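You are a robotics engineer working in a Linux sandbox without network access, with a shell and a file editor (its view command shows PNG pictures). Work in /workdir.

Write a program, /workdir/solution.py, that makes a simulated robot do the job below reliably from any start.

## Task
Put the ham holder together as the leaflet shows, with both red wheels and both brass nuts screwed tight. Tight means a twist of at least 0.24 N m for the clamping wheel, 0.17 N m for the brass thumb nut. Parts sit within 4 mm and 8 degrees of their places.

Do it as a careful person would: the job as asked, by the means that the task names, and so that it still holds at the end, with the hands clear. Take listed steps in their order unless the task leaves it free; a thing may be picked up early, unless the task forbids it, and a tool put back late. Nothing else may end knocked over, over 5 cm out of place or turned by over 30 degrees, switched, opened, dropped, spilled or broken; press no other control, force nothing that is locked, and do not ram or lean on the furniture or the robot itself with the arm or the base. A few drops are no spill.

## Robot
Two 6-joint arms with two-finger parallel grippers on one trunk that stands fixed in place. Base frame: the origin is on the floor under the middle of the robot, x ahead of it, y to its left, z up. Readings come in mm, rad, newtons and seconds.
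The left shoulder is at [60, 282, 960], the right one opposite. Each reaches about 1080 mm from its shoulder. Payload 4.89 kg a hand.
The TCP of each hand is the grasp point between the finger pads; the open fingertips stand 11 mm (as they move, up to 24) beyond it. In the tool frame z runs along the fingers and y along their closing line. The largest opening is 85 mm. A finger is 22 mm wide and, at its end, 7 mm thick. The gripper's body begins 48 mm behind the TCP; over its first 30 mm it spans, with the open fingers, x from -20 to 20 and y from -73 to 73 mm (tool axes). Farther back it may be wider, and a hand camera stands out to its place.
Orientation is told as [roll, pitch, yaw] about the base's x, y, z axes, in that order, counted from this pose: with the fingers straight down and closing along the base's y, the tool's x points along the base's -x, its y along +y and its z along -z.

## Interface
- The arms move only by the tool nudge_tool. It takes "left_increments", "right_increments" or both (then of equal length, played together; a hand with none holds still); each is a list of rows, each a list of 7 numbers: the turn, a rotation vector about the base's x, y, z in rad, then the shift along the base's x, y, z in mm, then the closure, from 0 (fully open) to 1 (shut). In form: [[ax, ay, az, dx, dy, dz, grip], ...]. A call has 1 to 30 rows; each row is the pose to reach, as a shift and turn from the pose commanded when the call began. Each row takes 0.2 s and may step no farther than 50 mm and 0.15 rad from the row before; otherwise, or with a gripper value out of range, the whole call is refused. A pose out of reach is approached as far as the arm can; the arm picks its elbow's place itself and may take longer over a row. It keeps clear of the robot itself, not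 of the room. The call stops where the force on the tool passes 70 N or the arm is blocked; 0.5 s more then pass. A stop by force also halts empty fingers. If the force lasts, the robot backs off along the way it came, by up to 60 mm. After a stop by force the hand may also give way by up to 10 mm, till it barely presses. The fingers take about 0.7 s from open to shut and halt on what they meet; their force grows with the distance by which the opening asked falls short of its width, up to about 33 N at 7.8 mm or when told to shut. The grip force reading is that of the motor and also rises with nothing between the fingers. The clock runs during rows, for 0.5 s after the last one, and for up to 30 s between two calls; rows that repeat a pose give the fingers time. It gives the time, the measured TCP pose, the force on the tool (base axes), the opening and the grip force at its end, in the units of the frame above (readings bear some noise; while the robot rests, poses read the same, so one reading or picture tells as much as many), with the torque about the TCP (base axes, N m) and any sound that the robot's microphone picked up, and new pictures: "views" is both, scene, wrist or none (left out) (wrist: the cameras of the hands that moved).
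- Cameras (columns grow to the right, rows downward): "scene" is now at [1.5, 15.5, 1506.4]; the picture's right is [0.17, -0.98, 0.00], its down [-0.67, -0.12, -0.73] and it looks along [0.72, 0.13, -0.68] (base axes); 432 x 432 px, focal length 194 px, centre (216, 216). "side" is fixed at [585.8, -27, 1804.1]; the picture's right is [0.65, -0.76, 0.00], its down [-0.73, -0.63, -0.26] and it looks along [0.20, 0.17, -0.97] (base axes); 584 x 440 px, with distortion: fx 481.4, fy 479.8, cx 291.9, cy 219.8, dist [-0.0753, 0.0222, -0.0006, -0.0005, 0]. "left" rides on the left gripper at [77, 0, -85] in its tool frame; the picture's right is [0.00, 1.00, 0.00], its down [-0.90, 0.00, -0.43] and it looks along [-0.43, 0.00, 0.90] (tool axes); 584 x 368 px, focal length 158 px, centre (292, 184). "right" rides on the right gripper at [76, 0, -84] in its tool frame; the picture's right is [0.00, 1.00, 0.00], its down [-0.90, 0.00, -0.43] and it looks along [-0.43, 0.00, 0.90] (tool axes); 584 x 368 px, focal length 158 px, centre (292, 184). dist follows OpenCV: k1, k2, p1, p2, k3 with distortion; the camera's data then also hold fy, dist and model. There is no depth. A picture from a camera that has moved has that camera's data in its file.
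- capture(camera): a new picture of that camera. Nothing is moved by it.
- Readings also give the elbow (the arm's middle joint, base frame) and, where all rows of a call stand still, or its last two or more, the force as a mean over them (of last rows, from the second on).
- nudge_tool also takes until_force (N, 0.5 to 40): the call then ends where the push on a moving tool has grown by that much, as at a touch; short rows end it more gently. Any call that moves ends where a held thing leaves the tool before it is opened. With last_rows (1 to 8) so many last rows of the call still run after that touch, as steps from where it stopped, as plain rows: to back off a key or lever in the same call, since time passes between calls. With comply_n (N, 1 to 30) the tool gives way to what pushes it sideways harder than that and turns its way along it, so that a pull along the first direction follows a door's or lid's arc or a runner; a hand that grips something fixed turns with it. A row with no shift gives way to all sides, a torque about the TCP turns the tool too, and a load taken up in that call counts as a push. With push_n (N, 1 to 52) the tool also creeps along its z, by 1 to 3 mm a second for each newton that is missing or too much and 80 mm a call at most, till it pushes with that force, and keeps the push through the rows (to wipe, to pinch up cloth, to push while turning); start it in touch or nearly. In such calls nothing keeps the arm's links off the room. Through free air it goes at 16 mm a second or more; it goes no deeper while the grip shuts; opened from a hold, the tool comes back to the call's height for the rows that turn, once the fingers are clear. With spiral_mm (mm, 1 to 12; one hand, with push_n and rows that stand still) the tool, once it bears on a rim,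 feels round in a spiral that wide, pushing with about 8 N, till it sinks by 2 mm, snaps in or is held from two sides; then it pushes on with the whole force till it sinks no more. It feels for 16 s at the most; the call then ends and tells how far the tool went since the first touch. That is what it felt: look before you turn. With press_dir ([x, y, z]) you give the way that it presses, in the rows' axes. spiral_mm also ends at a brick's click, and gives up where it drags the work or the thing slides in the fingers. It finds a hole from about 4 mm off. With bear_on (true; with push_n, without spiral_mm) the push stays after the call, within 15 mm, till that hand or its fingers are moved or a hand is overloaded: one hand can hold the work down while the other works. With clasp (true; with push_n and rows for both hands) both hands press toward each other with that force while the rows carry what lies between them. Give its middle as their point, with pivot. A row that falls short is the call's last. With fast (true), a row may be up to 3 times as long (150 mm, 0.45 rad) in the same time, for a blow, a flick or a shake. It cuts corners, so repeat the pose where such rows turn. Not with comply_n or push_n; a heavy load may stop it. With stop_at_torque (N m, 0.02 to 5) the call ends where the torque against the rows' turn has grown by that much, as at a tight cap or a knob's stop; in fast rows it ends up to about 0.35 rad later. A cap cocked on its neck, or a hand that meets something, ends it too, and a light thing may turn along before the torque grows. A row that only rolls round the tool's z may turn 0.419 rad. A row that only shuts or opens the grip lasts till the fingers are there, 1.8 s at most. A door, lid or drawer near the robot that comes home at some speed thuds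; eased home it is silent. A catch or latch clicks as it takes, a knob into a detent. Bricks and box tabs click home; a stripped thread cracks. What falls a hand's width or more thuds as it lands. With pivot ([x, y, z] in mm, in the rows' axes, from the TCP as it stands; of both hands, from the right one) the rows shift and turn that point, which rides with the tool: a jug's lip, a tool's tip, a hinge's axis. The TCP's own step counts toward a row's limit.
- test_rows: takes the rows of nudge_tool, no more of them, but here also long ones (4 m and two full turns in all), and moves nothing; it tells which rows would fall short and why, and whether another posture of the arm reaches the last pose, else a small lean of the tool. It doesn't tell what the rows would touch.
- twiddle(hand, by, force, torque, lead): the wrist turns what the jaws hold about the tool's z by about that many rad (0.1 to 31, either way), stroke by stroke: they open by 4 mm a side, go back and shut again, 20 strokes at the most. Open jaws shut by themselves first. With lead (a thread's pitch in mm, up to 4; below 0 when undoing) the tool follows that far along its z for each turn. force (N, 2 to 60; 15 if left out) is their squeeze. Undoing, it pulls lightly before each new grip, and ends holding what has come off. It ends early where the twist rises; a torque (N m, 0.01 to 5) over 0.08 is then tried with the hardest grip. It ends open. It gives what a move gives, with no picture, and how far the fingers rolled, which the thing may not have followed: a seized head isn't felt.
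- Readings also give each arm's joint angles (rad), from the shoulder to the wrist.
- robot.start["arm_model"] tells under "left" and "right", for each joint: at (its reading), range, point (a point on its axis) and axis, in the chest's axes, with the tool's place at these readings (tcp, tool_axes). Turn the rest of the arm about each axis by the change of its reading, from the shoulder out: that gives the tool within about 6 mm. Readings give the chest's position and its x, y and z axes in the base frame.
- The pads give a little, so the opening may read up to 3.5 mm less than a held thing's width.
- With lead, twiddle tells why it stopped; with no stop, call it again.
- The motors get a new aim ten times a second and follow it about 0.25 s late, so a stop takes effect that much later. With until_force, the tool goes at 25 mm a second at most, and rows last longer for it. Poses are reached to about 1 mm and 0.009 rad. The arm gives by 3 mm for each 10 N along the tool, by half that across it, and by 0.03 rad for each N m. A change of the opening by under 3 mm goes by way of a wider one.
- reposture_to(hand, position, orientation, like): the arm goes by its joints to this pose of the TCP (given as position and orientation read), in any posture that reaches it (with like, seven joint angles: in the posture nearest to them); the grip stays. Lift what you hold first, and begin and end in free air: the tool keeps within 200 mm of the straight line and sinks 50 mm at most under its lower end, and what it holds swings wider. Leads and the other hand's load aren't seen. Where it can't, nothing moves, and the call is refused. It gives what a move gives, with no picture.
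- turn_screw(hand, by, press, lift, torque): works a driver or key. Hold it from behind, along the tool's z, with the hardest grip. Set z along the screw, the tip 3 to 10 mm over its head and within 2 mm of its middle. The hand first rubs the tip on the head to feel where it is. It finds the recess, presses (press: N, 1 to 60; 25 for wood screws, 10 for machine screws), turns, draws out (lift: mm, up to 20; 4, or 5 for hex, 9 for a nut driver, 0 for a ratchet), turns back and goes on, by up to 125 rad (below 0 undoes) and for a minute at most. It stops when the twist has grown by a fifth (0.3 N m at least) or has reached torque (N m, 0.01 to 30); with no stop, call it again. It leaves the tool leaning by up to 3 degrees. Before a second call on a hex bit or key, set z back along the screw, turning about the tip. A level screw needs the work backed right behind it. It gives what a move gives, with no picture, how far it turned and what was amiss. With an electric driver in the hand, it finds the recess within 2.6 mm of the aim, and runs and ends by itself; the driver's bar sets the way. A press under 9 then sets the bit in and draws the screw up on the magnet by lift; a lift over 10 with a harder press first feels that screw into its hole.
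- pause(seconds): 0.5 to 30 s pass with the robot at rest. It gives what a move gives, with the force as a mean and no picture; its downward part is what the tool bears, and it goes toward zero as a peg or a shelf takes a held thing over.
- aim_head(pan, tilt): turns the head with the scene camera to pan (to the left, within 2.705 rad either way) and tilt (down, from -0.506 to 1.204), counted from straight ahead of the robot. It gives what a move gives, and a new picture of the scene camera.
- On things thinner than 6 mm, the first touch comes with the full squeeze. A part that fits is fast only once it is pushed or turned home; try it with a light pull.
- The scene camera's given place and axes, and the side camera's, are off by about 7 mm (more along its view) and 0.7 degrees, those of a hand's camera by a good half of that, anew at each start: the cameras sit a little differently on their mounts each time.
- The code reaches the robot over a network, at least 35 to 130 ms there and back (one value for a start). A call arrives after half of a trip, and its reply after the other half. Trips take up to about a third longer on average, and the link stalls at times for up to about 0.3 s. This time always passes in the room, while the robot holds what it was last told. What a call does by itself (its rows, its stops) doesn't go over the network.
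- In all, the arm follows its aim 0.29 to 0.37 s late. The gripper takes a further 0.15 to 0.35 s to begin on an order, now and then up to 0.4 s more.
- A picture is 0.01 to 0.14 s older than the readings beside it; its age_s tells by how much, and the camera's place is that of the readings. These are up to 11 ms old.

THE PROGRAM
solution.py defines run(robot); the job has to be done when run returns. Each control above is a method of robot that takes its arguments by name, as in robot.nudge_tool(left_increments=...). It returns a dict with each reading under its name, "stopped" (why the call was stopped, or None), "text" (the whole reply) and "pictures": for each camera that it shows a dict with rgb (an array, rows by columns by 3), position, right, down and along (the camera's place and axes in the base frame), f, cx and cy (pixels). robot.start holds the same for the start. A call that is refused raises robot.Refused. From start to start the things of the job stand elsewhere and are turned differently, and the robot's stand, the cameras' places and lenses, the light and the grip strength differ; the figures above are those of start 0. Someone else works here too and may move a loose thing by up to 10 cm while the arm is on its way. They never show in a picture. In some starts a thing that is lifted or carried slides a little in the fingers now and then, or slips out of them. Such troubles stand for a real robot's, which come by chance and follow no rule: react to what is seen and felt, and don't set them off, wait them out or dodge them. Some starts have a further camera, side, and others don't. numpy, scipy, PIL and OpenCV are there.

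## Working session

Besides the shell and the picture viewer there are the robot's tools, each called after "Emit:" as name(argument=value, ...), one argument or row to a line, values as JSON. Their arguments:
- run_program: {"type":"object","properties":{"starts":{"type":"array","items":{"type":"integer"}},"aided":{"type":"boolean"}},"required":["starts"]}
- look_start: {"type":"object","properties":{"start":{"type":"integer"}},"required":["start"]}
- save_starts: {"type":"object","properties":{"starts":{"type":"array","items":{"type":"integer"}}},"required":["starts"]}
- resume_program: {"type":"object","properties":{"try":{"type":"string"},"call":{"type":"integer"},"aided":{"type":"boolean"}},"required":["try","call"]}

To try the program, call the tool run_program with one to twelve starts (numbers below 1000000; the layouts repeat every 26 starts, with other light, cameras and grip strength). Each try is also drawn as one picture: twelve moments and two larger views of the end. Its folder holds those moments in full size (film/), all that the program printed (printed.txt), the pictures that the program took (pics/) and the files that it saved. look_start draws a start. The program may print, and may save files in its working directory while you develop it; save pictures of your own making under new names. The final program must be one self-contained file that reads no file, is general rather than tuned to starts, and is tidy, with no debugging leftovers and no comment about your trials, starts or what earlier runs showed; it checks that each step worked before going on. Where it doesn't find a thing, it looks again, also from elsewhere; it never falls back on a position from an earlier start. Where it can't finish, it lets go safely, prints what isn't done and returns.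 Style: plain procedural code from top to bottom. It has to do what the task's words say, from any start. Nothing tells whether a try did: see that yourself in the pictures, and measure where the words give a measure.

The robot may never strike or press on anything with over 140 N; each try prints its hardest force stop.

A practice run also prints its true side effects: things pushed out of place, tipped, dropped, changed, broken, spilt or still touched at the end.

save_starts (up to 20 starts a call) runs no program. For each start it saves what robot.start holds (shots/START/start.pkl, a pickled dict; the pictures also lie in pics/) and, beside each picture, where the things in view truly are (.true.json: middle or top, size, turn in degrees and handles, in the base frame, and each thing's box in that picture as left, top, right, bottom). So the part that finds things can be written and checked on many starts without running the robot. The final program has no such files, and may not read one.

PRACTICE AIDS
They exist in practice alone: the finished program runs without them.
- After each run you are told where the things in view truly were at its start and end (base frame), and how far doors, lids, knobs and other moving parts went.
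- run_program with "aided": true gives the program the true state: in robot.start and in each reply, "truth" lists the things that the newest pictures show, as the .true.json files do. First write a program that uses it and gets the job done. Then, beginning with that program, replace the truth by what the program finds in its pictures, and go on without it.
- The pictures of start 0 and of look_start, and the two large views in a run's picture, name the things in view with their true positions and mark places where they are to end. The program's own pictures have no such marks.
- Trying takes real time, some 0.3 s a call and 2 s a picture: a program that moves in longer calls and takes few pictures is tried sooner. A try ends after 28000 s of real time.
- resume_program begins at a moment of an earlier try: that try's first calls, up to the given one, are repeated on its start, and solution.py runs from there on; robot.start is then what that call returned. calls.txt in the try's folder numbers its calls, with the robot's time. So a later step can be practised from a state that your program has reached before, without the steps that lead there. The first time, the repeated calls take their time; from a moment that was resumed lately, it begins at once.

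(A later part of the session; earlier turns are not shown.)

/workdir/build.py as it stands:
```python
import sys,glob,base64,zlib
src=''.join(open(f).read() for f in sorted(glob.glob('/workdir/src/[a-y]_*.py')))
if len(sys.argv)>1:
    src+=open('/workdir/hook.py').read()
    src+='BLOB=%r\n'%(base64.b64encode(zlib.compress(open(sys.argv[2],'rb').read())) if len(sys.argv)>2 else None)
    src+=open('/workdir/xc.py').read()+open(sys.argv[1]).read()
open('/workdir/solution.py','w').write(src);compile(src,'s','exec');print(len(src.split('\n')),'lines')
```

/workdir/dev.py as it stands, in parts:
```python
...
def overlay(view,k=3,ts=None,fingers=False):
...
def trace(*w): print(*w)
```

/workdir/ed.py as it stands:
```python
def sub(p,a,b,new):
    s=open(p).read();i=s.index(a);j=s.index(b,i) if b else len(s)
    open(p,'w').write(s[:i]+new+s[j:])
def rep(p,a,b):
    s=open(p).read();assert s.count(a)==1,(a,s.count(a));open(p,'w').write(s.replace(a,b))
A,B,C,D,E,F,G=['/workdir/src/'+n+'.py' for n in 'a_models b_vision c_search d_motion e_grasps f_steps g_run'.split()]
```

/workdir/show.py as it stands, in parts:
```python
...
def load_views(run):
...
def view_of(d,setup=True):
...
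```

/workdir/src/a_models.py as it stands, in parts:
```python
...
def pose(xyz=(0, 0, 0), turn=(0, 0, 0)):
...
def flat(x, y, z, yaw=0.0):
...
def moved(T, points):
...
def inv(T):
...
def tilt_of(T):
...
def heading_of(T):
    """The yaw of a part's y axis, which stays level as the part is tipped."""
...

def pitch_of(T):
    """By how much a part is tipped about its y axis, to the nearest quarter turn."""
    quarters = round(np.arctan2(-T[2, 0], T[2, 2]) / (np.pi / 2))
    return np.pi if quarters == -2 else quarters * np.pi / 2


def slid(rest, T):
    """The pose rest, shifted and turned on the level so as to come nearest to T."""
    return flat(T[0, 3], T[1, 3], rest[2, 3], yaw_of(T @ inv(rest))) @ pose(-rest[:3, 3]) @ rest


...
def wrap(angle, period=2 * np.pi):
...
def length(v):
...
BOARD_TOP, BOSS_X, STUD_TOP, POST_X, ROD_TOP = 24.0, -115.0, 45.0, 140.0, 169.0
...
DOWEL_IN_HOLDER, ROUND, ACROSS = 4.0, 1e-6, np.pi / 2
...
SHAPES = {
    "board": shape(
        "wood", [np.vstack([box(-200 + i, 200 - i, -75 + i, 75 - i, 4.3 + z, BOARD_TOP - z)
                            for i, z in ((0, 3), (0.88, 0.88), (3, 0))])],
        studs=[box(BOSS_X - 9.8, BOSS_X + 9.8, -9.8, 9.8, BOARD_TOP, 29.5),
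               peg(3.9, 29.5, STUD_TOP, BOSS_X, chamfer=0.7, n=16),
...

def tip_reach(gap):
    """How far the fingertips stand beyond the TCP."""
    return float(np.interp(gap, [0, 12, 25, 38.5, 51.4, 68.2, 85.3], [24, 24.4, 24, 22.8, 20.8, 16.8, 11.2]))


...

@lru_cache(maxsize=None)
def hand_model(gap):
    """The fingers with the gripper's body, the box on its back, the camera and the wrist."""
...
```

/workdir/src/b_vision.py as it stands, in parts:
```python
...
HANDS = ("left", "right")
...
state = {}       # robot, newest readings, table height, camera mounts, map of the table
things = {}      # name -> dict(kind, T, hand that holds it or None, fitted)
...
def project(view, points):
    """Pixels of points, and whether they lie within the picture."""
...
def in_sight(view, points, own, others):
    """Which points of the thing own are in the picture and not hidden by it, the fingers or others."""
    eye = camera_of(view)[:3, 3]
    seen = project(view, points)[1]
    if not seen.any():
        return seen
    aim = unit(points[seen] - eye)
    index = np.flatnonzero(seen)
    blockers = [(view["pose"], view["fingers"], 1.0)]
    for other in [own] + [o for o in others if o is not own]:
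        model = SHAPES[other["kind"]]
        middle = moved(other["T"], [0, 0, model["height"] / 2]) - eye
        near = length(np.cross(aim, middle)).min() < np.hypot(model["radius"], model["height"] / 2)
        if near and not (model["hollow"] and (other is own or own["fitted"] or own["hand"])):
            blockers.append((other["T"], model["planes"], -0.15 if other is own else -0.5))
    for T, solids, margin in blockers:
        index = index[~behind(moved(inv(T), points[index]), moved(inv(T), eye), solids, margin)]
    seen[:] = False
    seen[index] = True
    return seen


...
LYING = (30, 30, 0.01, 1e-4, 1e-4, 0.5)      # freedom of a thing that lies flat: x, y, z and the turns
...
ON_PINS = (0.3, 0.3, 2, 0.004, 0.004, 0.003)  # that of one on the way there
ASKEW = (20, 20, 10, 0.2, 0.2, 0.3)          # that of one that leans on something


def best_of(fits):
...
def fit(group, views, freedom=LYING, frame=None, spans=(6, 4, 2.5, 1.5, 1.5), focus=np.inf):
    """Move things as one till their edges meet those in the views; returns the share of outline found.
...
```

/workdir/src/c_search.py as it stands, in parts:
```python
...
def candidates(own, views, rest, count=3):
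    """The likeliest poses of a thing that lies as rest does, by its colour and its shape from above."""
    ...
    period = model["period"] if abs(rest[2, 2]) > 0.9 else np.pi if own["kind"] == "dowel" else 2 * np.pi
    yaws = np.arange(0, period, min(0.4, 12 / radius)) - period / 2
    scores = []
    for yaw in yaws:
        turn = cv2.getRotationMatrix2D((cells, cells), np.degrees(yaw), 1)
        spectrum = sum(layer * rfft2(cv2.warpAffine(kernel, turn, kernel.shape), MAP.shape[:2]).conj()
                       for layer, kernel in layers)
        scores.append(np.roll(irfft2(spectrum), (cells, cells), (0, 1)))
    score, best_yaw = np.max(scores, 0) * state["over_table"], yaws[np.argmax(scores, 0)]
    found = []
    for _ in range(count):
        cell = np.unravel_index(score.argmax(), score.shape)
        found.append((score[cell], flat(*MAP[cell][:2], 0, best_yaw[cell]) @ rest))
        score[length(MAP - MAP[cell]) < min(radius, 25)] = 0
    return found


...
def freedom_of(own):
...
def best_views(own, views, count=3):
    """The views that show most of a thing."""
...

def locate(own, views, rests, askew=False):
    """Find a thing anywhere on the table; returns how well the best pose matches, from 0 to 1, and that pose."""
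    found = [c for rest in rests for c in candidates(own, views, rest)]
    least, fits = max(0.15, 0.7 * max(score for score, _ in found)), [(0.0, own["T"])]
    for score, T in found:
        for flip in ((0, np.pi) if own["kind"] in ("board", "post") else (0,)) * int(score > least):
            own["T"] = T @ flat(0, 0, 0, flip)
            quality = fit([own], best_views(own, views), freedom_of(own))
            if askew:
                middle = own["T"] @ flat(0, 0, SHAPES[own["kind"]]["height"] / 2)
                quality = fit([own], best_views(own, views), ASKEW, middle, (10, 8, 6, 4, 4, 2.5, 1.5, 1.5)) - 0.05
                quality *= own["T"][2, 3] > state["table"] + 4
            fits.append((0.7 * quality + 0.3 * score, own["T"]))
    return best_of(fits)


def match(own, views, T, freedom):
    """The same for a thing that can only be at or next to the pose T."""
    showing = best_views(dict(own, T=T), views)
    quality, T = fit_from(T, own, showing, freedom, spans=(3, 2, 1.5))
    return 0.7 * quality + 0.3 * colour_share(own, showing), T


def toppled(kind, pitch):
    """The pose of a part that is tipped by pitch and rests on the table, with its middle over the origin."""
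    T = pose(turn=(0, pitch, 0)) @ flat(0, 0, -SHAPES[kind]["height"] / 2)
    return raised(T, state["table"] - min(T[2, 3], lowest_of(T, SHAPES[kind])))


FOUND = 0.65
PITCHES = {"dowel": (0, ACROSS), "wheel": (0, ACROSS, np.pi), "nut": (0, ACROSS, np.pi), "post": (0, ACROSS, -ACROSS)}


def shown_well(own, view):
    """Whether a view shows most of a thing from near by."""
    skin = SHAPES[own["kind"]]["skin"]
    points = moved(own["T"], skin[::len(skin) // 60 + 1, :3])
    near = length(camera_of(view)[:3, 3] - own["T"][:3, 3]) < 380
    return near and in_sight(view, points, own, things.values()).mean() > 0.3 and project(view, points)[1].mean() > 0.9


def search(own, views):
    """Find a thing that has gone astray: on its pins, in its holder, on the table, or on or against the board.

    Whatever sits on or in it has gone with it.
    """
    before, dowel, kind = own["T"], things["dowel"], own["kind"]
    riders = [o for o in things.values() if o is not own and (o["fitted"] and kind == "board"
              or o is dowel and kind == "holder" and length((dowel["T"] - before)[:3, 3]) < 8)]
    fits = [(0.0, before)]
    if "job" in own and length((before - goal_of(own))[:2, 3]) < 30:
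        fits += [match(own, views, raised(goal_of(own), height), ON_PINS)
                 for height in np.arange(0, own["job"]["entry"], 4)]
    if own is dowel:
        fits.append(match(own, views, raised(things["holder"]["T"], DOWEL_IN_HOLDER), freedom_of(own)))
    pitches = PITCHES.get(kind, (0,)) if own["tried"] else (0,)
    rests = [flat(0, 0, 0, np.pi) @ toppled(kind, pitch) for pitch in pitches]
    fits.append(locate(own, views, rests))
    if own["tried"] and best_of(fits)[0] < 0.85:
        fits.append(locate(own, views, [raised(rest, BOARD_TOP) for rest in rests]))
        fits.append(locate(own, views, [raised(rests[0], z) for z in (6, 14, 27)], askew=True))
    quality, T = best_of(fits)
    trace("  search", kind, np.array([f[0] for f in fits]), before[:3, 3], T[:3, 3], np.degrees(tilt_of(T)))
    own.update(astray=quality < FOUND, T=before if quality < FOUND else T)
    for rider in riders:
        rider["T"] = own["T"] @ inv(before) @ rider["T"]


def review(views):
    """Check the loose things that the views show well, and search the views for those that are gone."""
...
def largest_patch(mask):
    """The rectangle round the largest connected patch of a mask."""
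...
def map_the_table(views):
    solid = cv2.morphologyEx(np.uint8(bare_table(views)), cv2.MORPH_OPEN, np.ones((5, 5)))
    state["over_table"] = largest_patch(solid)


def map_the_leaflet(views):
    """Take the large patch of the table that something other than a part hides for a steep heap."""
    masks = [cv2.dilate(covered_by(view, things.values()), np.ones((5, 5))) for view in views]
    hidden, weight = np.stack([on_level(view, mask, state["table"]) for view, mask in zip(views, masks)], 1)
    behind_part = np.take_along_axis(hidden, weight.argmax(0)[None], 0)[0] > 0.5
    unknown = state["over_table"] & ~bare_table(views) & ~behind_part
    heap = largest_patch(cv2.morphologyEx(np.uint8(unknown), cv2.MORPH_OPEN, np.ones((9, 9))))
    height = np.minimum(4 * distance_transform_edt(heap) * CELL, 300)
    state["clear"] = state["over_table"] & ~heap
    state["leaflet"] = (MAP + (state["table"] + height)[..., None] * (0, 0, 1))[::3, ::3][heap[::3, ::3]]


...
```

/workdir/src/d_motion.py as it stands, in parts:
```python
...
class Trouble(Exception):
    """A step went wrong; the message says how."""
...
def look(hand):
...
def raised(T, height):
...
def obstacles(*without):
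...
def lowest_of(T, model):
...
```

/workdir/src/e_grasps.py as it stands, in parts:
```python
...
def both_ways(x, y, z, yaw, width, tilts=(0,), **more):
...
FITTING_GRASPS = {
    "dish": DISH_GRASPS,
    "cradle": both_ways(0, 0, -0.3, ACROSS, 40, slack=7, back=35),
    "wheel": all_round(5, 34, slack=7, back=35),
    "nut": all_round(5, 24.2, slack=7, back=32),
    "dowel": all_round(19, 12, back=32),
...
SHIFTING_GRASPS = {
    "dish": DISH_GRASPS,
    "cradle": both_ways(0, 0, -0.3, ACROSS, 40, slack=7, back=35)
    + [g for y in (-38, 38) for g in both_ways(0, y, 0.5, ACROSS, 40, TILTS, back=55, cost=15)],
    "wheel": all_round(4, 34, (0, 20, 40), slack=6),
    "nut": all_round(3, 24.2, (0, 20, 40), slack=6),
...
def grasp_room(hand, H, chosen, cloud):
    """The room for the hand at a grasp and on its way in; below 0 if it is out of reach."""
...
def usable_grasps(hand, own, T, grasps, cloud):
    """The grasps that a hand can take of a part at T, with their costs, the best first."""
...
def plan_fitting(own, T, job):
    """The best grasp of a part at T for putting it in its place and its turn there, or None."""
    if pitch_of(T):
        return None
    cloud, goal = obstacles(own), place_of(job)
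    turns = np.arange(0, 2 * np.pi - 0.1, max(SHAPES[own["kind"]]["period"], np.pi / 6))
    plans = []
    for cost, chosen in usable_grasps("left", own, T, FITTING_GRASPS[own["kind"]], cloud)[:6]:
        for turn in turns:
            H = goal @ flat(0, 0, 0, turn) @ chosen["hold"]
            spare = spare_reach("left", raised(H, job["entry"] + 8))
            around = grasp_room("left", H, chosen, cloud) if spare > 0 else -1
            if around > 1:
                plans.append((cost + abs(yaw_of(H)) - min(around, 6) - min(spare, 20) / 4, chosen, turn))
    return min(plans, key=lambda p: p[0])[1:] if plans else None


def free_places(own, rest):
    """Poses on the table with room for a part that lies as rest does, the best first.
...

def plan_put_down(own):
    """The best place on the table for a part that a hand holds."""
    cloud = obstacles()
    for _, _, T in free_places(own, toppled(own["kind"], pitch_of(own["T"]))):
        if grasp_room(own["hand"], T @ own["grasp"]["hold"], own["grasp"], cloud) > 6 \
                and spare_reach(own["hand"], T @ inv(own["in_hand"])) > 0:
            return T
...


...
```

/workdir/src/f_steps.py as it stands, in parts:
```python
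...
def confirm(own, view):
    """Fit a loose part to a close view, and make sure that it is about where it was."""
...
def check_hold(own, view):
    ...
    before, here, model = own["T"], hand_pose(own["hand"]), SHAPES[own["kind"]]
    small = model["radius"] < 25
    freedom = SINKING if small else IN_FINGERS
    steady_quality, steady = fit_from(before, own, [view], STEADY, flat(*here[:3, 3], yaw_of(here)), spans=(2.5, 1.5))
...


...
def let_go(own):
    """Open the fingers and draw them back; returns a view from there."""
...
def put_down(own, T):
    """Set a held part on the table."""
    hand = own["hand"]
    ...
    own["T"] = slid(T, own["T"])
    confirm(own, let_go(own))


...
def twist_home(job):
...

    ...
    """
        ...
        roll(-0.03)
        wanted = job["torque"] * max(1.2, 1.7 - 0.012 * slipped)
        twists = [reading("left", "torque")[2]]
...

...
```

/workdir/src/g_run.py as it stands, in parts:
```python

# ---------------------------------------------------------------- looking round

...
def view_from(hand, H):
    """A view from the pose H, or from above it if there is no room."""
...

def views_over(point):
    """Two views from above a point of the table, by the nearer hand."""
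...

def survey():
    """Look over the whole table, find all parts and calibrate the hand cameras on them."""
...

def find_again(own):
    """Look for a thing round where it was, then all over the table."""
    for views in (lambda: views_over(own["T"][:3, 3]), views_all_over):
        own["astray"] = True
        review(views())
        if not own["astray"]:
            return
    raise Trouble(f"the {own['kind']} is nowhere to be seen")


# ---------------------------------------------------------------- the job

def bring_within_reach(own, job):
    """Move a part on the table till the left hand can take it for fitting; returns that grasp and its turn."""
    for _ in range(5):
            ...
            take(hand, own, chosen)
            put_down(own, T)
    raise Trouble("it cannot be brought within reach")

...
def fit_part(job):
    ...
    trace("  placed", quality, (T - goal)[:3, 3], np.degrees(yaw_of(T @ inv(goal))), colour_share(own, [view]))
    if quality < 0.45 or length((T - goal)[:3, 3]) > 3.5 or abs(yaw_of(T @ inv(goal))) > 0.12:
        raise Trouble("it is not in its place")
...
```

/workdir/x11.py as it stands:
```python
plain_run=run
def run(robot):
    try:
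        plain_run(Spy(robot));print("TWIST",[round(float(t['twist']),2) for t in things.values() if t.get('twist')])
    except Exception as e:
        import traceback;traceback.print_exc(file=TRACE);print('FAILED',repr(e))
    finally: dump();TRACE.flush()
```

```bash
cd /workdir; cat > /tmp/e2.py <<'EOF'
exec(open('/workdir/ed.py').read())
rep(C,'* state["over_table"], yaws','* state["clear"], yaws')
rep(C,'''    state["over_table"] = largest_patch(solid)''','''    state["clear"] = largest_patch(solid)''')
rep(C,'unknown = state["over_table"] & ~bare','unknown = state["clear"] & ~bare')
rep(C,'''    state["clear"] = state["over_table"] & ~heap''','''    state["clear"] &= ~heap''')
rep(B,'''ASKEW = (20, 20, 10, 0.2, 0.2, 0.3)          # that of one that leans on something
''','''PERCHED = (20, 20, 8, 1e-4, 1e-4, 0.5)       # that of one that lies on something
ASKEW = (20, 20, 10, 0.2, 0.2, 0.3)          # that of one that leans on something
''')
rep(A,'''def tip_reach(gap):''','''def is_small(own):
    return SHAPES[own["kind"]]["radius"] < 25


def middle_of(own):
    return moved(own["T"], [0, 0, SHAPES[own["kind"]]["height"] / 2])


def tip_reach(gap):''')
rep(B,'''middle = moved(other["T"], [0, 0, model["height"] / 2]) - eye
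        near = length(np.cross(aim, middle)).min() <''','''near = length(np.cross(aim, middle_of(other) - eye)).min() <''') if False else None
rep(B,'''        middle = moved(other["T"], [0, 0, model["height"] / 2]) - eye
''','''        middle = middle_of(other) - eye
''')
sub(C,'def locate(','def match(','''def locate(own, views, rests, freedom=None):
    """Find a thing anywhere on the table; returns how well the best pose matches, from 0 to 1, and that pose.

    With a freedom given, it is sought on or against something, and not on the table itself.
    """
    found = [c for rest in rests for c in candidates(own, views, rest)]
    least, fits = max(0.15, 0.7 * max(score for score, _ in found)), [(0.0, own["T"])]
    for score, T in (f for f in found if f[0] > least):
        on_side = abs(T[2, 2]) < 0.5
        turns = 12 if on_side and is_small(own) else 2 if on_side or own["kind"] in ("board", "post") else 1
        middle = pose(middle_of(dict(own, T=T)))
        for turn in np.arange(turns) * 2 * np.pi / turns:
            own["T"] = middle @ flat(0, 0, 0, turn) @ inv(middle) @ T
            showing = best_views(own, views)
            quality = fit([own], showing, freedom_of(own), middle)
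            if freedom:
                quality = fit([own], showing, freedom, pose(middle_of(own)), (10, 8, 6, 4, 4, 2.5, 1.5, 1.5)) - 0.05
                quality *= middle_of(own)[2] > middle_of(dict(own, T=toppled(own["kind"], pitch_of(T))))[2] + 4
            fits.append((0.7 * quality + 0.3 * score, own["T"]))
    return best_of(fits)


''')
sub(C,'FOUND = 0.65','def shown_well','''FOUND = 0.65
PITCHES = {**dict.fromkeys(("wheel", "nut", "cradle", "saddle", "bar"), (0, ACROSS, np.pi)),
           "dowel": (0, ACROSS), "post": (0, ACROSS, -ACROSS)}      # the ways in which a fallen part may lie


''')
sub(C,'''    rests = [flat(0, 0, 0, np.pi) @ toppled''','''    for rider in riders''','''    rests = [flat(0, 0, 0, np.pi) @ toppled(kind, pitch) for pitch in pitches]
    fits.append(locate(own, views, rests))
    if own["tried"] and best_of(fits)[0] < 0.85:
        fits.append(locate(own, views, [raised(rest, BOARD_TOP) for rest in rests], PERCHED))
        leaning = product(rests[:1 if is_small(own) else 2], (6, 14, 27))
        fits.append(locate(own, views, [raised(rest, z) for rest, z in leaning], ASKEW))
    quality, T = best_of(fits)
    trace("  search", kind, np.array([f[0] for f in fits]), before[:3, 3], T[:3, 3], np.degrees([tilt_of(T), heading_of(T)]))
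    own.update(astray=quality < FOUND, T=before if quality < FOUND else T, glimpse=T if quality > 0.4 else None)
''')
sub(E,'@lru_cache(maxsize=None)\ndef righting_grasps','def plan_put_down','''MIDRIBS = {"saddle": (7.4, 14.8), "bar": (18.5, 5.0), "cradle": (2.0, 4.0)}      # height and thickness at mid-length
TIPPING = 0.9      # a long part that is leaned by this much falls on its next face


@lru_cache(maxsize=None)
def righting_grasps(kind, pitch):
    """Grasps of a toppled part from which the hand can turn it back by a quarter.

    A long part is taken from above and leaned over. Any other is taken aslant and swung about the closing line.
    """
    rest, height = raised(toppled(kind, pitch), -state["table"]), SHAPES[kind]["height"]
    top, width = moved(rest, SHAPES[kind]["corners"])[:, 2].max(), FITTING_GRASPS[kind][0]["width"]
    if kind not in MIDRIBS:
        grasps = [g for share in (0.1, 0.3) for g in both_ways(
            rest[0, 2] * height * share, 0, max(0.3, top / 2 - 9), 0, width, (-30, -35, 55, 60), slack=7, back=40)]
    elif pitch == np.pi:
        grasps = both_ways(0, 50 * (kind == "bar"), top - 8, ACROSS, width, slack=4.5, back=35)
    else:
        z, thickness = MIDRIBS[kind]
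        grasps = both_ways(moved(rest, [0, 0, z])[0], 0, top - 9.5, ACROSS, thickness, slack=5, back=35)
    return [dict(g, hold=inv(rest) @ g["hold"], take=inv(rest) @ g["take"]) for g in grasps]


def plan_shift(own, job):
    """The hand, grasp and place that best bring a part nearer to standing where it can be taken for fitting."""
    kind, pitch = own["kind"], pitch_of(own["T"])
    grasps = righting_grasps(kind, pitch) if pitch else SHIFTING_GRASPS[kind]
    rest = toppled(kind, pitch - np.sign(pitch) * (TIPPING if kind in MIDRIBS else ACROSS))
    cloud, places = obstacles(own), free_places(own, rest)
    best, suits = (np.inf, None), {}
    for hand in HANDS:
        usable = usable_grasps(hand, own, own["T"], grasps, cloud)
        for cost, chosen in [u for u in usable if tilt_of(rest @ u[1]["hold"]) < 1.1][:8]:
            for k, (place_cost, lack, T) in enumerate(places):
                if cost + place_cost >= best[0] or len(suits) > 40:
                    break
                if grasp_room(hand, T @ chosen["hold"], chosen, cloud) > 6:
                    if not lack and k not in suits:
                        suits[k] = tilt_of(T) > 0.1 or plan_fitting(own, T, job) is not None
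                    if lack or suits[k]:
                        best = (cost + place_cost, (hand, chosen, T))
    if best[1] is None:
        raise Trouble("neither hand can get at it")
    return best[1]


''')
rep(E,'toppled(own["kind"], pitch_of(own["T"]))):','toppled(own["kind"], pitch_of(own["taken_at"]))):')
rep(F,'''    """Set a held part on the table."""''','''    """Set a held part on the table; returns a view of it."""''')
rep(F,'''    confirm(own, let_go(own))
''','''    return let_go(own)
''')
rep(F,'''    small = model["radius"] < 25
''','''    small = is_small(own)
''')
rep(F,'max(1.2, 1.7 - 0.012 * slipped)','(1.1 + 0.6 * 0.965 ** slipped)')
rep(G,'''            put_down(own, T)
    raise''','''            view = put_down(own, T)
            if pitch_of(own["taken_at"]):
                find_again(own)
            else:
                confirm(own, view)
    raise''')
sub(G,'def views_over','def survey','''def views_over(point, height):
    """Two views from a height over a point of the table, by the nearer hand."""
    return [view_from("left" if point[1] > 0 else "right",
                      pose((point[0], point[1] + side * height / 4, state["table"] + height), (0, -0.2, 0))
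                      @ flat(0, 0, 0, 0.7 * side)) for side in (1, -1)]


''')
sub(G,'def find_again','# ------','''def find_again(own):
    """Look for a thing round where it was, then all over the table. One that may have toppled gets a close look."""
    for views in (lambda: views_over(own["T"][:3, 3], 190), views_all_over):
        own["astray"] = True
        review(views())
        if own["tried"] and own["glimpse"] is not None:
            own["astray"] = True
            review(views_over(middle_of(dict(own, T=own["glimpse"])), 60 + 0.6 * SHAPES[own["kind"]]["radius"]))
        if not own["astray"]:
            return
    raise Trouble(f"the {own['kind']} is nowhere to be seen")


''')
rep(G,'''    if quality < 0.45 or length''','''    wood_on_wood = job["name"] == "dowel"
    if quality < (0.25 if wood_on_wood else 0.45) or length''')
EOF
python3 /tmp/e2.py && python3 build.py x11.py; cat > t14.py <<'EOF'
import os
os.environ['OMP_NUM_THREADS']='1';os.environ['OPENBLAS_NUM_THREADS']='1'
exec(open('show.py').read().split("if __name__")[0])
run,name=sys.argv[1:3]
D=load_views(run)
st,th,n=pickle.load(open(glob.glob('runs/%03d_start%s/cp_0.pkl'%(int(run.split('s')[0]),run.split('s')[1]))[0],'rb'));state.update(st)
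ims=[]
for grp in sys.argv[3:]:
    ns=[int(a) for a in grp.split(',')]
    V=[view_of(d) for d in D if d['n'] in ns]
    own=things[name];own['tried']=[1];own['hand']=None;t0=time.time()
    search(own,V);print(grp,round(time.time()-t0,1),own['astray'])
    if own['glimpse'] is not None: own['T']=own['glimpse']
    for v in V[:2]:
        c=(project(v,middle_of(own)[None])[0][0]*4).astype(int);im=cv2.copyMakeBorder(overlay(v,4),300,300,300,300,0);c=np.clip(c,0,[584*4,368*4])
        ims.append(im[c[1]+100:c[1]+500,c[0]+100:c[0]+500])
while len(ims)%4: ims.append(ims[0]*0)
cv2.imwrite('v/a.png',np.vstack([np.hstack(ims[i:i+4]) for i in range(0,len(ims),4)]))
EOF
python3 t14.py 35s21 "nut 1" 385,388 396,399 391,404 404 489 492,495 599,602; cp v/a.png v/b.png;  python3 t14.py 35s15 saddle 345,348 354 428,431; python3 t14.py 35s24 saddle 352,355
```

```text
1869 lines
  search nut [0.   0.84 0.78 0.65] [786.96 231.75 739.75] [796.41 174.1  755.75] [180. 180.]
385,388 2.7 False
  search nut [0.   0.81 0.71 0.39] [796.41 174.1  755.75] [784.77 172.3  751.85] [90.   22.74]
396,399 2.4 False
  search nut [0.   0.6  0.34 0.7 ] [794.37 176.32 739.75] [788.92 169.83 746.82] [  47.11 -162.2 ]
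391,404 3.2 False
  search nut [0.   0.62 0.52 0.42] [794.37 176.32 739.75] [784.18 178.01 751.85] [ 90.   -11.02]
404 1.3 True
  search nut [0.   0.67 0.43 0.19] [719.06 407.59 739.75] [707.92 406.86 751.85] [90.    2.85]
489 1.4 False
  search nut [0.   0.79 0.71 0.43] [718.59 407.71 739.75] [717.71 406.93 739.75] [  0. 180.]
492,495 2.6 False
  search nut [0.   0.82 0.73 0.31] [717.37 407.32 739.75] [717.   407.01 739.75] [  0. 180.]
599,602 2.7 False
  search saddle [0.   0.94] [708.84 -25.   739.88] [704.53 -43.58 753.88] [  90.   -103.49]
345,348 0.6 False
  search saddle [0.   0.95] [701.44 -56.84 739.88] [704.66 -43.18 753.88] [  90.   -103.59]
354 0.7 False
  search saddle [0.   0.97] [697.23 -71.39 739.88] [700.38 -59.7  753.88] [  90.   -105.96]
428,431 0.7 False
  search saddle [0.   0.92] [709.7  -30.13 738.9 ] [699.   -10.01 752.9 ] [ 90.   100.64]
352,355 1.0 False
```

View /workdir/v/b.png

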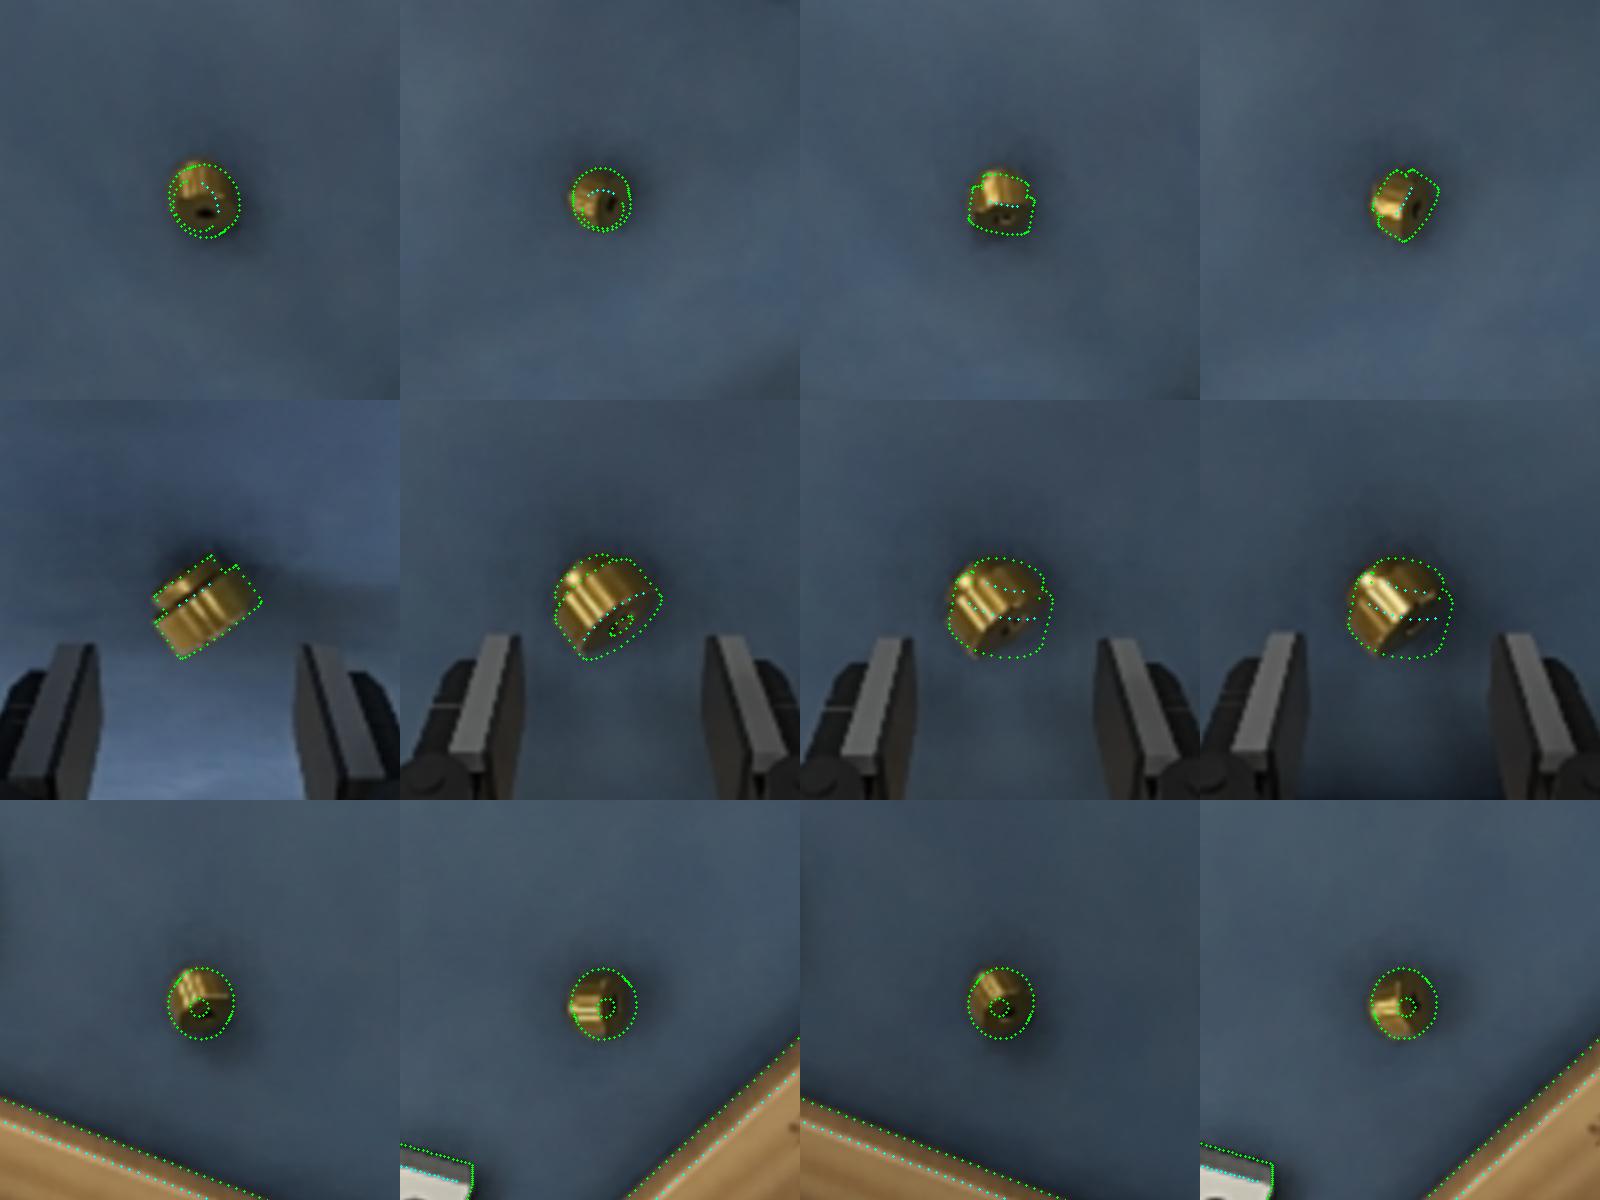

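```bash
cd /workdir; cat > /tmp/e3.py <<'EOF'
exec(open('/workdir/ed.py').read())
sub(A,'def pitch_of(T)','def slid(','')
sub(C,'def toppled(','def shown_well','''# The ways in which a fallen part may lie, as turns about its y axis. A wheel or nut also rests on hub and rim at once.
PITCHES = {**dict.fromkeys(("board", "holder", "dish", "arm"), (0,)),
           **dict.fromkeys(("cradle", "saddle", "bar"), (0, ACROSS, np.pi)), "dowel": (0, ACROSS),
           "post": (0, ACROSS, -ACROSS), "wheel": (0, 1.08, ACROSS, np.pi), "nut": (0, 0.92, ACROSS, np.pi)}
FOUND = 0.65


def pitch_of(kind, T):
    """Which of these ways a part at T comes nearest to."""
    return min(PITCHES[kind], key=lambda pitch: abs(wrap(pitch - np.arctan2(-T[2, 0], T[2, 2]))))


def toppled(kind, pitch):
    """The pose of a part that is tipped by pitch and rests on the table, with its middle over the origin."""
    T = pose(turn=(0, pitch, 0)) @ flat(0, 0, -SHAPES[kind]["height"] / 2)
    return raised(T, state["table"] - min(T[2, 3], lowest_of(T, SHAPES[kind])))


''')
rep(C,'on_side = abs(T[2, 2]) < 0.5','on_side = abs(T[2, 2]) < 0.9')
rep(C,'''                quality *= middle_of(own)[2] > middle_of(dict(own, T=toppled(own["kind"], pitch_of(T))))[2] + 4
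''','''                lying = dict(own, T=toppled(own["kind"], pitch_of(own["kind"], own["T"])))
                quality *= middle_of(own)[2] > middle_of(lying)[2] + 4
''')
rep(C,'PITCHES.get(kind, (0,)) if','PITCHES[kind] if')
rep(C,'''    trace("  search",''','''    if SHAPES[kind]["period"] == ROUND and abs(T[2, 2]) < 0.99:
        T = T @ flat(0, 0, 0, np.arctan2(-T[2, 1], -T[2, 0]))
    trace("  search",''')
rep(E,'''    if pitch_of(T):
        return None''','''    if pitch_of(own["kind"], T):
        return None''')
rep(E,'''        grasps = [g for share in (0.1, 0.3) for g in both_ways(
            rest[0, 2] * height * share, 0, max(0.3, top / 2 - 9), 0, width, (-30, -35, 55, 60), slack=7, back=40)]
''','''        grasps = [g for share, depth in product((0.1, 0.25), (9, 6)) for g in both_ways(
            rest[0, 2] * height * share, 0, max(0.3, top / 2 - depth), 0, width, (-35, -30, -15, 30, 55, 60),
            slack=7, back=40, cost=-depth)]
''')
rep(E,'''    kind, pitch = own["kind"], pitch_of(own["T"])
''','''    kind, pitch = own["kind"], pitch_of(own["kind"], own["T"])
''')
rep(E,'(TIPPING if kind in MIDRIBS else ACROSS))','(TIPPING if kind in MIDRIBS else min(ACROSS, abs(pitch))))')
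rep(E,'''    cloud, places = obstacles(own), free_places(own, rest)
''','''    grasps = [chosen for chosen in grasps if tilt_of(rest @ chosen["hold"]) < 1.1]
    cloud, places = obstacles(own), free_places(own, rest)
''')
rep(E,'''        usable = usable_grasps(hand, own, own["T"], grasps, cloud)
        for cost, chosen in [u for u in usable if tilt_of(rest @ u[1]["hold"]) < 1.1][:8]:
''','''        for cost, chosen in usable_grasps(hand, own, own["T"], grasps, cloud)[:8]:
''')
rep(E,'''    grasps = [chosen for chosen in grasps if tilt_of(rest @ chosen["hold"]) < 1.1]
''','''    grasps = [chosen for chosen in grasps if tilt_of(rest @ chosen["hold"]) < 1.1
              and lowest_of(rest @ chosen["hold"], hand_model(round(chosen["opening"]))) > state["table"] - 1]
''')
rep(E,'pitch_of(own["taken_at"])','pitch_of(own["kind"], own["taken_at"])')
rep(G,'pitch_of(own["taken_at"])','pitch_of(own["kind"], own["taken_at"])')
rep(G,'0.7 * side))','1.0 * side))')
EOF
python3 /tmp/e3.py && python3 build.py x11.py; python3 t14.py 35s21 "nut 1" 385,388 396,399 391,404 404 489 492,495 599,602 500
cat > t18.py <<'EOF'
import os
os.environ['OMP_NUM_THREADS']='1';os.environ['OPENBLAS_NUM_THREADS']='1'
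exec(open('dev.py').read())
st,th,n=pickle.load(open('runs/035_start21/cp_0.pkl','rb'));state.update(st);things.update(th)
job=dict(on='board',place=flat(BOSS_X,0,60),entry=10)
for name in ('nut 1','wheel 1','dowel','saddle','bar','cradle','post'):
    own=things[name];T0=own['T'];k=own['kind']
    for p in PITCHES[k][1:]:
        out=[];t0=time.time()
        for yaw in np.arange(6)*1.05:
            xy=T0[:2,3] if k not in('dowel','post') else (700,200) if k=='dowel' else (860,-30)
            own['T']=flat(*xy,0,yaw)@toppled(k,p)
            try:
                h,c,T=plan_shift(own,job);out.append(f"{h[0]} {np.degrees(tilt_of(own['T']@c['hold'])):.0f}>{np.degrees(tilt_of(T@c['hold'])):.0f} d{length((T-own['T'])[:2,3]):.0f}")
            except Trouble as e: out.append('NONE')
        print(name,round(p,2),out,round(time.time()-t0,1))
    own['T']=T0
EOF
python3 t18.py
```

```text
1875 lines
  search nut [0.   0.84 0.78 0.65] [786.96 231.75 739.75] [796.41 174.1  755.75] [180. 180.]
385,388 4.2 False
  search nut [0.   0.81 0.71 0.39] [796.41 174.1  755.75] [784.77 172.3  751.85] [90.   22.74]
396,399 3.9 False
  search nut [0.   0.6  0.34 0.7 ] [794.37 176.32 739.75] [788.92 169.83 746.82] [47.11 52.22]
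391,404 4.7 False
  search nut [0.   0.62 0.52 0.42] [794.37 176.32 739.75] [784.18 178.01 751.85] [ 90.   -11.02]
404 2.3 True
  search nut [0.   0.67 0.43 0.19] [719.06 407.59 739.75] [707.92 406.86 751.85] [90.    2.85]
489 2.5 False
  search nut [0.   0.79 0.71 0.43] [718.59 407.71 739.75] [717.71 406.93 739.75] [  0. 180.]
492,495 4.8 False
  search nut [0.   0.82 0.73 0.31] [717.37 407.32 739.75] [717.   407.01 739.75] [  0. 180.]
599,602 4.8 False
  search nut [0.   0.64 0.45 0.21] [717.71 406.93 739.75] [718.21 406.81 739.75] [  0. 180.]
500 2.5 True
nut 1 0.92 ['l 30>23 d10', 'l 15>38 d13', 'l 15>38 d20', 'l 15>38 d23', 'l 15>38 d21', 'l 15>38 d15'] 7.1
nut 1 1.57 ['NONE', 'l 30>60 d13', 'l 30>60 d141', 'l 30>60 d136', 'l 30>60 d174', 'NONE'] 6.5
nut 1 3.14 ['NONE', 'l 30>60 d24', 'l 30>60 d24', 'l 30>60 d122', 'l 30>60 d150', 'NONE'] 3.8
wheel 1 1.08 ['l 30>32 d36', 'l 15>47 d55', 'l 15>47 d35', 'l 15>47 d26', 'l 15>47 d21', 'l 15>47 d28'] 7.8
wheel 1 1.57 ['NONE', 'l 30>60 d56', 'l 30>60 d90', 'l 35>55 d26', 'l 35>55 d20', 'l 30>60 d23'] 10.5
wheel 1 3.14 ['NONE', 'l 30>60 d21', 'l 30>60 d21', 'l 30>60 d24', 'l 30>60 d24', 'l 30>60 d24'] 3.3
dowel 1.57 ['NONE', 'l 30>60 d32', 'l 30>60 d65', 'l 30>60 d81', 'l 30>60 d63', 'l 30>60 d59'] 5.7
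saddle 1.57 ['l 0>52 d86', 'l 0>52 d28', 'l 0>52 d33', 'l 0>52 d26', 'l 0>52 d36', 'l 0>52 d38'] 1.8
saddle 3.14 ['l 0>52 d87', 'l 0>52 d87', 'r 0>52 d76', 'l 0>52 d23', 'l 0>52 d23', 'l 0>52 d23'] 1.8
bar 1.57 ['l 0>52 d20', 'l 0>52 d31', 'r 0>52 d42', 'r 0>52 d37', 'l 0>52 d28', 'l 0>52 d19'] 1.6
bar 3.14 ['l 0>52 d29', 'l 0>52 d29', 'r 0>52 d30', 'r 0>52 d30', 'l 0>52 d21', 'l 0>52 d21'] 1.9
cradle 1.57 ['l 0>52 d7', 'l 0>52 d25', 'l 0>52 d14', 'l 0>52 d20', 'l 0>52 d7', 'l 0>52 d13'] 1.5
cradle 3.14 ['l 0>52 d16', 'l 0>52 d20', 'l 0>52 d22', 'l 0>52 d21', 'l 0>52 d32', 'l 0>52 d14'] 1.3
post 1.57 ['NONE', 'NONE', 'r 30>60 d192', 'l 30>60 d222', 'r 30>60 d226', 'NONE'] 2.1
post -1.57 ['l 30>60 d222', 'r 30>60 d226', 'NONE', 'NONE', 'NONE', 'r 30>60 d196'] 2.2
```

```bash
cd /workdir; cat > /tmp/e4.py <<'EOF'
exec(open('/workdir/ed.py').read())
rep(E,'(-35, -30, -15, 30, 55, 60)','(-35, -30, -15, 0, 30, 55, 60)')
sub(E,'def plan_shift','def plan_put_down','''def best_shift(own, job, grasps, places):
    """The hand, grasp and place among these that best lead on to fitting a part, or None."""
    cloud, best, suits = obstacles(own), (np.inf, None), {}
    grasps = [chosen for chosen in grasps for _, _, T in places[:1] if tilt_of(T @ chosen["hold"]) < 1.1
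              and lowest_of(T @ chosen["hold"], hand_model(round(chosen["opening"]))) > state["table"] - 1]
    for hand in HANDS:
        for cost, chosen in usable_grasps(hand, own, own["T"], grasps, cloud)[:8]:
            for k, (place_cost, lack, T) in enumerate(places):
                if cost + place_cost >= best[0] or len(suits) > 40:
                    break
                if grasp_room(hand, T @ chosen["hold"], chosen, cloud) > 6:
                    if not lack and k not in suits:
                        suits[k] = tilt_of(T) > 0.1 or plan_fitting(own, T, job) is not None
                    if lack or suits[k]:
                        best = (cost + place_cost, (hand, chosen, T))
    return best[1]


def plan_shift(own, job):
    """The hand, grasp and place that bring a part nearer to standing where it can be taken for fitting.

    A toppled part that can't be righted as it lies is first laid with its top toward the robot.
    """
    kind, pitch = own["kind"], pitch_of(own["kind"], own["T"])
    grasps = righting_grasps(kind, pitch) if pitch else SHIFTING_GRASPS[kind]
    back = np.sign(pitch) * (TIPPING if kind in MIDRIBS else min(ACROSS, abs(pitch)))
    plan = best_shift(own, job, grasps, free_places(own, toppled(kind, pitch - back)))
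    if pitch and not plan:
        plan = best_shift(own, job, grasps, [p for p in free_places(own, toppled(kind, pitch)) if p[2][0, 2] < -0.7])
    if not plan:
        raise Trouble("neither hand can get at it")
    return plan


''')
EOF
python3 /tmp/e4.py; python3 t18.py | grep -v "saddle\|bar\|cradle"
cat > t19.py <<'EOF'
import os
os.environ['OMP_NUM_THREADS']='1';os.environ['OPENBLAS_NUM_THREADS']='1'
exec(open('show.py').read().split("if __name__")[0])
D=load_views('35s21');st,th,n=pickle.load(open('runs/035_start21/cp_0.pkl','rb'));state.update(st)
for ns in ((391,404),(391,396,399,404),(489,492,495,500),(596,599,602,607)):
    V=[view_of(d) for d in D if d['n'] in ns];own=things['nut 1'];own['hand']=None;c=middle_of(own)
    for p in (0,.6,.7,.8,.9,1.0,1.57):
        R=[]
        for yaw in np.arange(12)*np.pi/6:
            own['T']=flat(*c[:2],0,yaw)@toppled('nut',p);q=fit([own],V,LYING,pose(middle_of(own)));R.append((q,own['T']))
        q,T=best_of(R);own['T']=T;q2=fit([own],V,ASKEW,pose(middle_of(own)),(3,2,1.5,1.5))
        print(ns,p,round(q,2),round(np.degrees(heading_of(T))),'|',round(q2,2),round(np.degrees(tilt_of(own['T']))),middle_of(own), [round(candidates(own,V,toppled('nut',p),1)[0][0],2)])
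EOF
python3 t19.py
```

```text
nut 1 0.92 ['l 30>23 d10', 'l 15>38 d13', 'l 15>38 d20', 'l 15>38 d23', 'l 15>38 d21', 'l 15>38 d15'] 92.3
nut 1 1.57 ['l 0>0 d6', 'l 30>60 d13', 'l 30>60 d141', 'l 30>60 d136', 'l 30>60 d174', 'l 0>0 d123'] 7.6
nut 1 3.14 ['NONE', 'l 30>60 d24', 'l 30>60 d24', 'l 30>60 d122', 'l 30>60 d150', 'NONE'] 4.2
wheel 1 1.08 ['l 30>32 d36', 'l 15>47 d55', 'l 15>47 d35', 'l 15>47 d26', 'l 15>47 d21', 'l 15>47 d28'] 87.5
wheel 1 1.57 ['l 0>0 d47', 'l 30>60 d56', 'l 30>60 d90', 'l 35>55 d26', 'l 35>55 d20', 'l 30>60 d23'] 10.0
wheel 1 3.14 ['NONE', 'l 30>60 d21', 'l 30>60 d21', 'l 30>60 d24', 'l 30>60 d24', 'l 30>60 d24'] 3.3
dowel 1.57 ['l 0>0 d38', 'l 30>60 d32', 'l 30>60 d65', 'l 30>60 d81', 'l 30>60 d63', 'l 30>60 d59'] 5.7
post 1.57 ['r 0>0 d60', 'r 0>0 d50', 'r 30>60 d192', 'l 30>60 d222', 'r 30>60 d226', 'r 0>0 d114'] 3.8
post -1.57 ['l 30>60 d222', 'r 30>60 d226', 'r 0>0 d115', 'r 0>0 d60', 'r 0>0 d50', 'r 30>60 d196'] 4.2
(391, 404) 0 0.45 -62 | 0.46 7 [794.84 175.9  747.54] [np.float32(0.79)]
(391, 404) 0.6 0.54 54 | 0.82 50 [792.48 174.25 751.87] [np.float32(0.71)]
(391, 404) 0.7 0.65 57 | 0.77 48 [792.56 174.4  752.21] [np.float32(0.68)]
(391, 404) 0.8 0.73 55 | 0.77 48 [792.51 174.37 752.17] [np.float32(0.69)]
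(391, 404) 0.9 0.8 51 | 0.79 50 [792.33 174.18 752.1 ] [np.float32(0.65)]
(391, 404) 1.0 0.72 54 | 0.79 50 [792.45 174.26 752.14] [np.float32(0.67)]
(391, 404) 1.57 0.5 -97 | 0.45 93 [795.05 172.94 749.85] [np.float32(0.81)]
(391, 396, 399, 404) 0 0.57 145 | 0.56 5 [794.73 176.16 747.3 ] [np.float32(0.8)]
(391, 396, 399, 404) 0.6 0.6 12 | 0.59 33 [791.99 175.38 751.99] [np.float32(0.71)]
(391, 396, 399, 404) 0.7 0.64 58 | 0.79 48 [792.2  174.49 752.4 ] [np.float32(0.68)]
(391, 396, 399, 404) 0.8 0.75 50 | 0.78 48 [792.27 174.44 752.3 ] [np.float32(0.69)]
(391, 396, 399, 404) 0.9 0.82 52 | 0.78 49 [792.19 174.42 752.21] [np.float32(0.67)]
(391, 396, 399, 404) 1.0 0.73 52 | 0.78 49 [792.23 174.4  752.22] [np.float32(0.67)]
(391, 396, 399, 404) 1.57 0.6 26 | 0.65 91 [791.3  175.15 753.92] [np.float32(0.8)]
(489, 492, 495, 500) 0 0.66 59 | 0.67 5 [717.72 407.05 748.21] [np.float32(0.74)]
(489, 492, 495, 500) 0.6 0.7 -64 | 0.7 37 [715.81 407.45 753.03] [np.float32(0.69)]
(489, 492, 495, 500) 0.7 0.69 -129 | 0.7 46 [718.85 408.46 749.19] [np.float32(0.66)]
(489, 492, 495, 500) 0.8 0.69 60 | 0.78 54 [716.22 405.06 751.5 ] [np.float32(0.66)]
(489, 492, 495, 500) 0.9 0.79 64 | 0.8 54 [716.18 405.03 751.57] [np.float32(0.64)]
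(489, 492, 495, 500) 1.0 0.81 66 | 0.8 54 [716.09 405.03 751.78] [np.float32(0.66)]
(489, 492, 495, 500) 1.57 0.62 14 | 0.65 88 [715.22 406.16 752.2 ] [np.float32(0.77)]
(596, 599, 602, 607) 0 0.73 -38 | 0.75 12 [716.68 407.49 748.06] [np.float32(0.78)]
(596, 599, 602, 607) 0.6 0.73 -52 | 0.72 39 [715.71 407.66 750.93] [np.float32(0.71)]
(596, 599, 602, 607) 0.7 0.75 69 | 0.85 53 [715.96 405.18 750.94] [np.float32(0.67)]
(596, 599, 602, 607) 0.8 0.81 -121 | 0.82 53 [717.55 408.85 750.51] [np.float32(0.67)]
(596, 599, 602, 607) 0.9 0.83 78 | 0.84 54 [715.89 405.15 751.05] [np.float32(0.66)]
(596, 599, 602, 607) 1.0 0.85 79 | 0.84 54 [715.83 405.12 751.18] [np.float32(0.67)]
(596, 599, 602, 607) 1.57 0.73 64 | 0.73 86 [713.89 404.11 754.14] [np.float32(0.77)]
```

```bash
cd /workdir; cat > t19.py <<'EOF'
import os
os.environ['OMP_NUM_THREADS']='1';os.environ['OPENBLAS_NUM_THREADS']='1'
exec(open('show.py').read().split("if __name__")[0])
D=load_views('35s21');st,th,n=pickle.load(open('runs/035_start21/cp_0.pkl','rb'));state.update(st)
for ns in ((391,404),):
    V=[view_of(d) for d in D if d['n'] in ns];own=things['nut 1'];own['hand']=None;c=middle_of(own)
    for p in PITCHES['nut']:
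        rest=flat(0,0,0,np.pi)@toppled('nut',p)
        print(p,[(round(float(s),2),middle_of(dict(own,T=T))) for s,T in candidates(own,V,rest)])
        q,T=locate(own,V,[rest]);print(q,middle_of(dict(own,T=T)))
EOF
python3 t19.py
```

```text
0 [(0.79, array([793.  , 174.  , 747.75])), (0.38, array([781.  , 177.  , 747.75])), (0.3, array([805.  , 171.  , 747.75]))]
0.5395384865189587 [795.35 175.64 747.75]
0.92 [(0.65, array([784.  , 174.  , 751.44])), (0.33, array([796.  , 165.  , 751.44])), (0.3, array([799.  , 180.  , 751.44]))]
0.4940849616359799 [784.33 174.95 751.44]
1.5707963267948966 [(0.8, array([787.  , 174.  , 751.85])), (0.34, array([772.  , 177.  , 751.85])), (0.25, array([799.  , 165.  , 751.85]))]
0.6047469161777659 [791.64 175.11 751.85]
3.141592653589793 [(0.79, array([793.  , 174.  , 747.75])), (0.38, array([781.  , 177.  , 747.75])), (0.3, array([805.  , 171.  , 747.75]))]
0.5866389104541497 [797.15 175.12 747.75]
```

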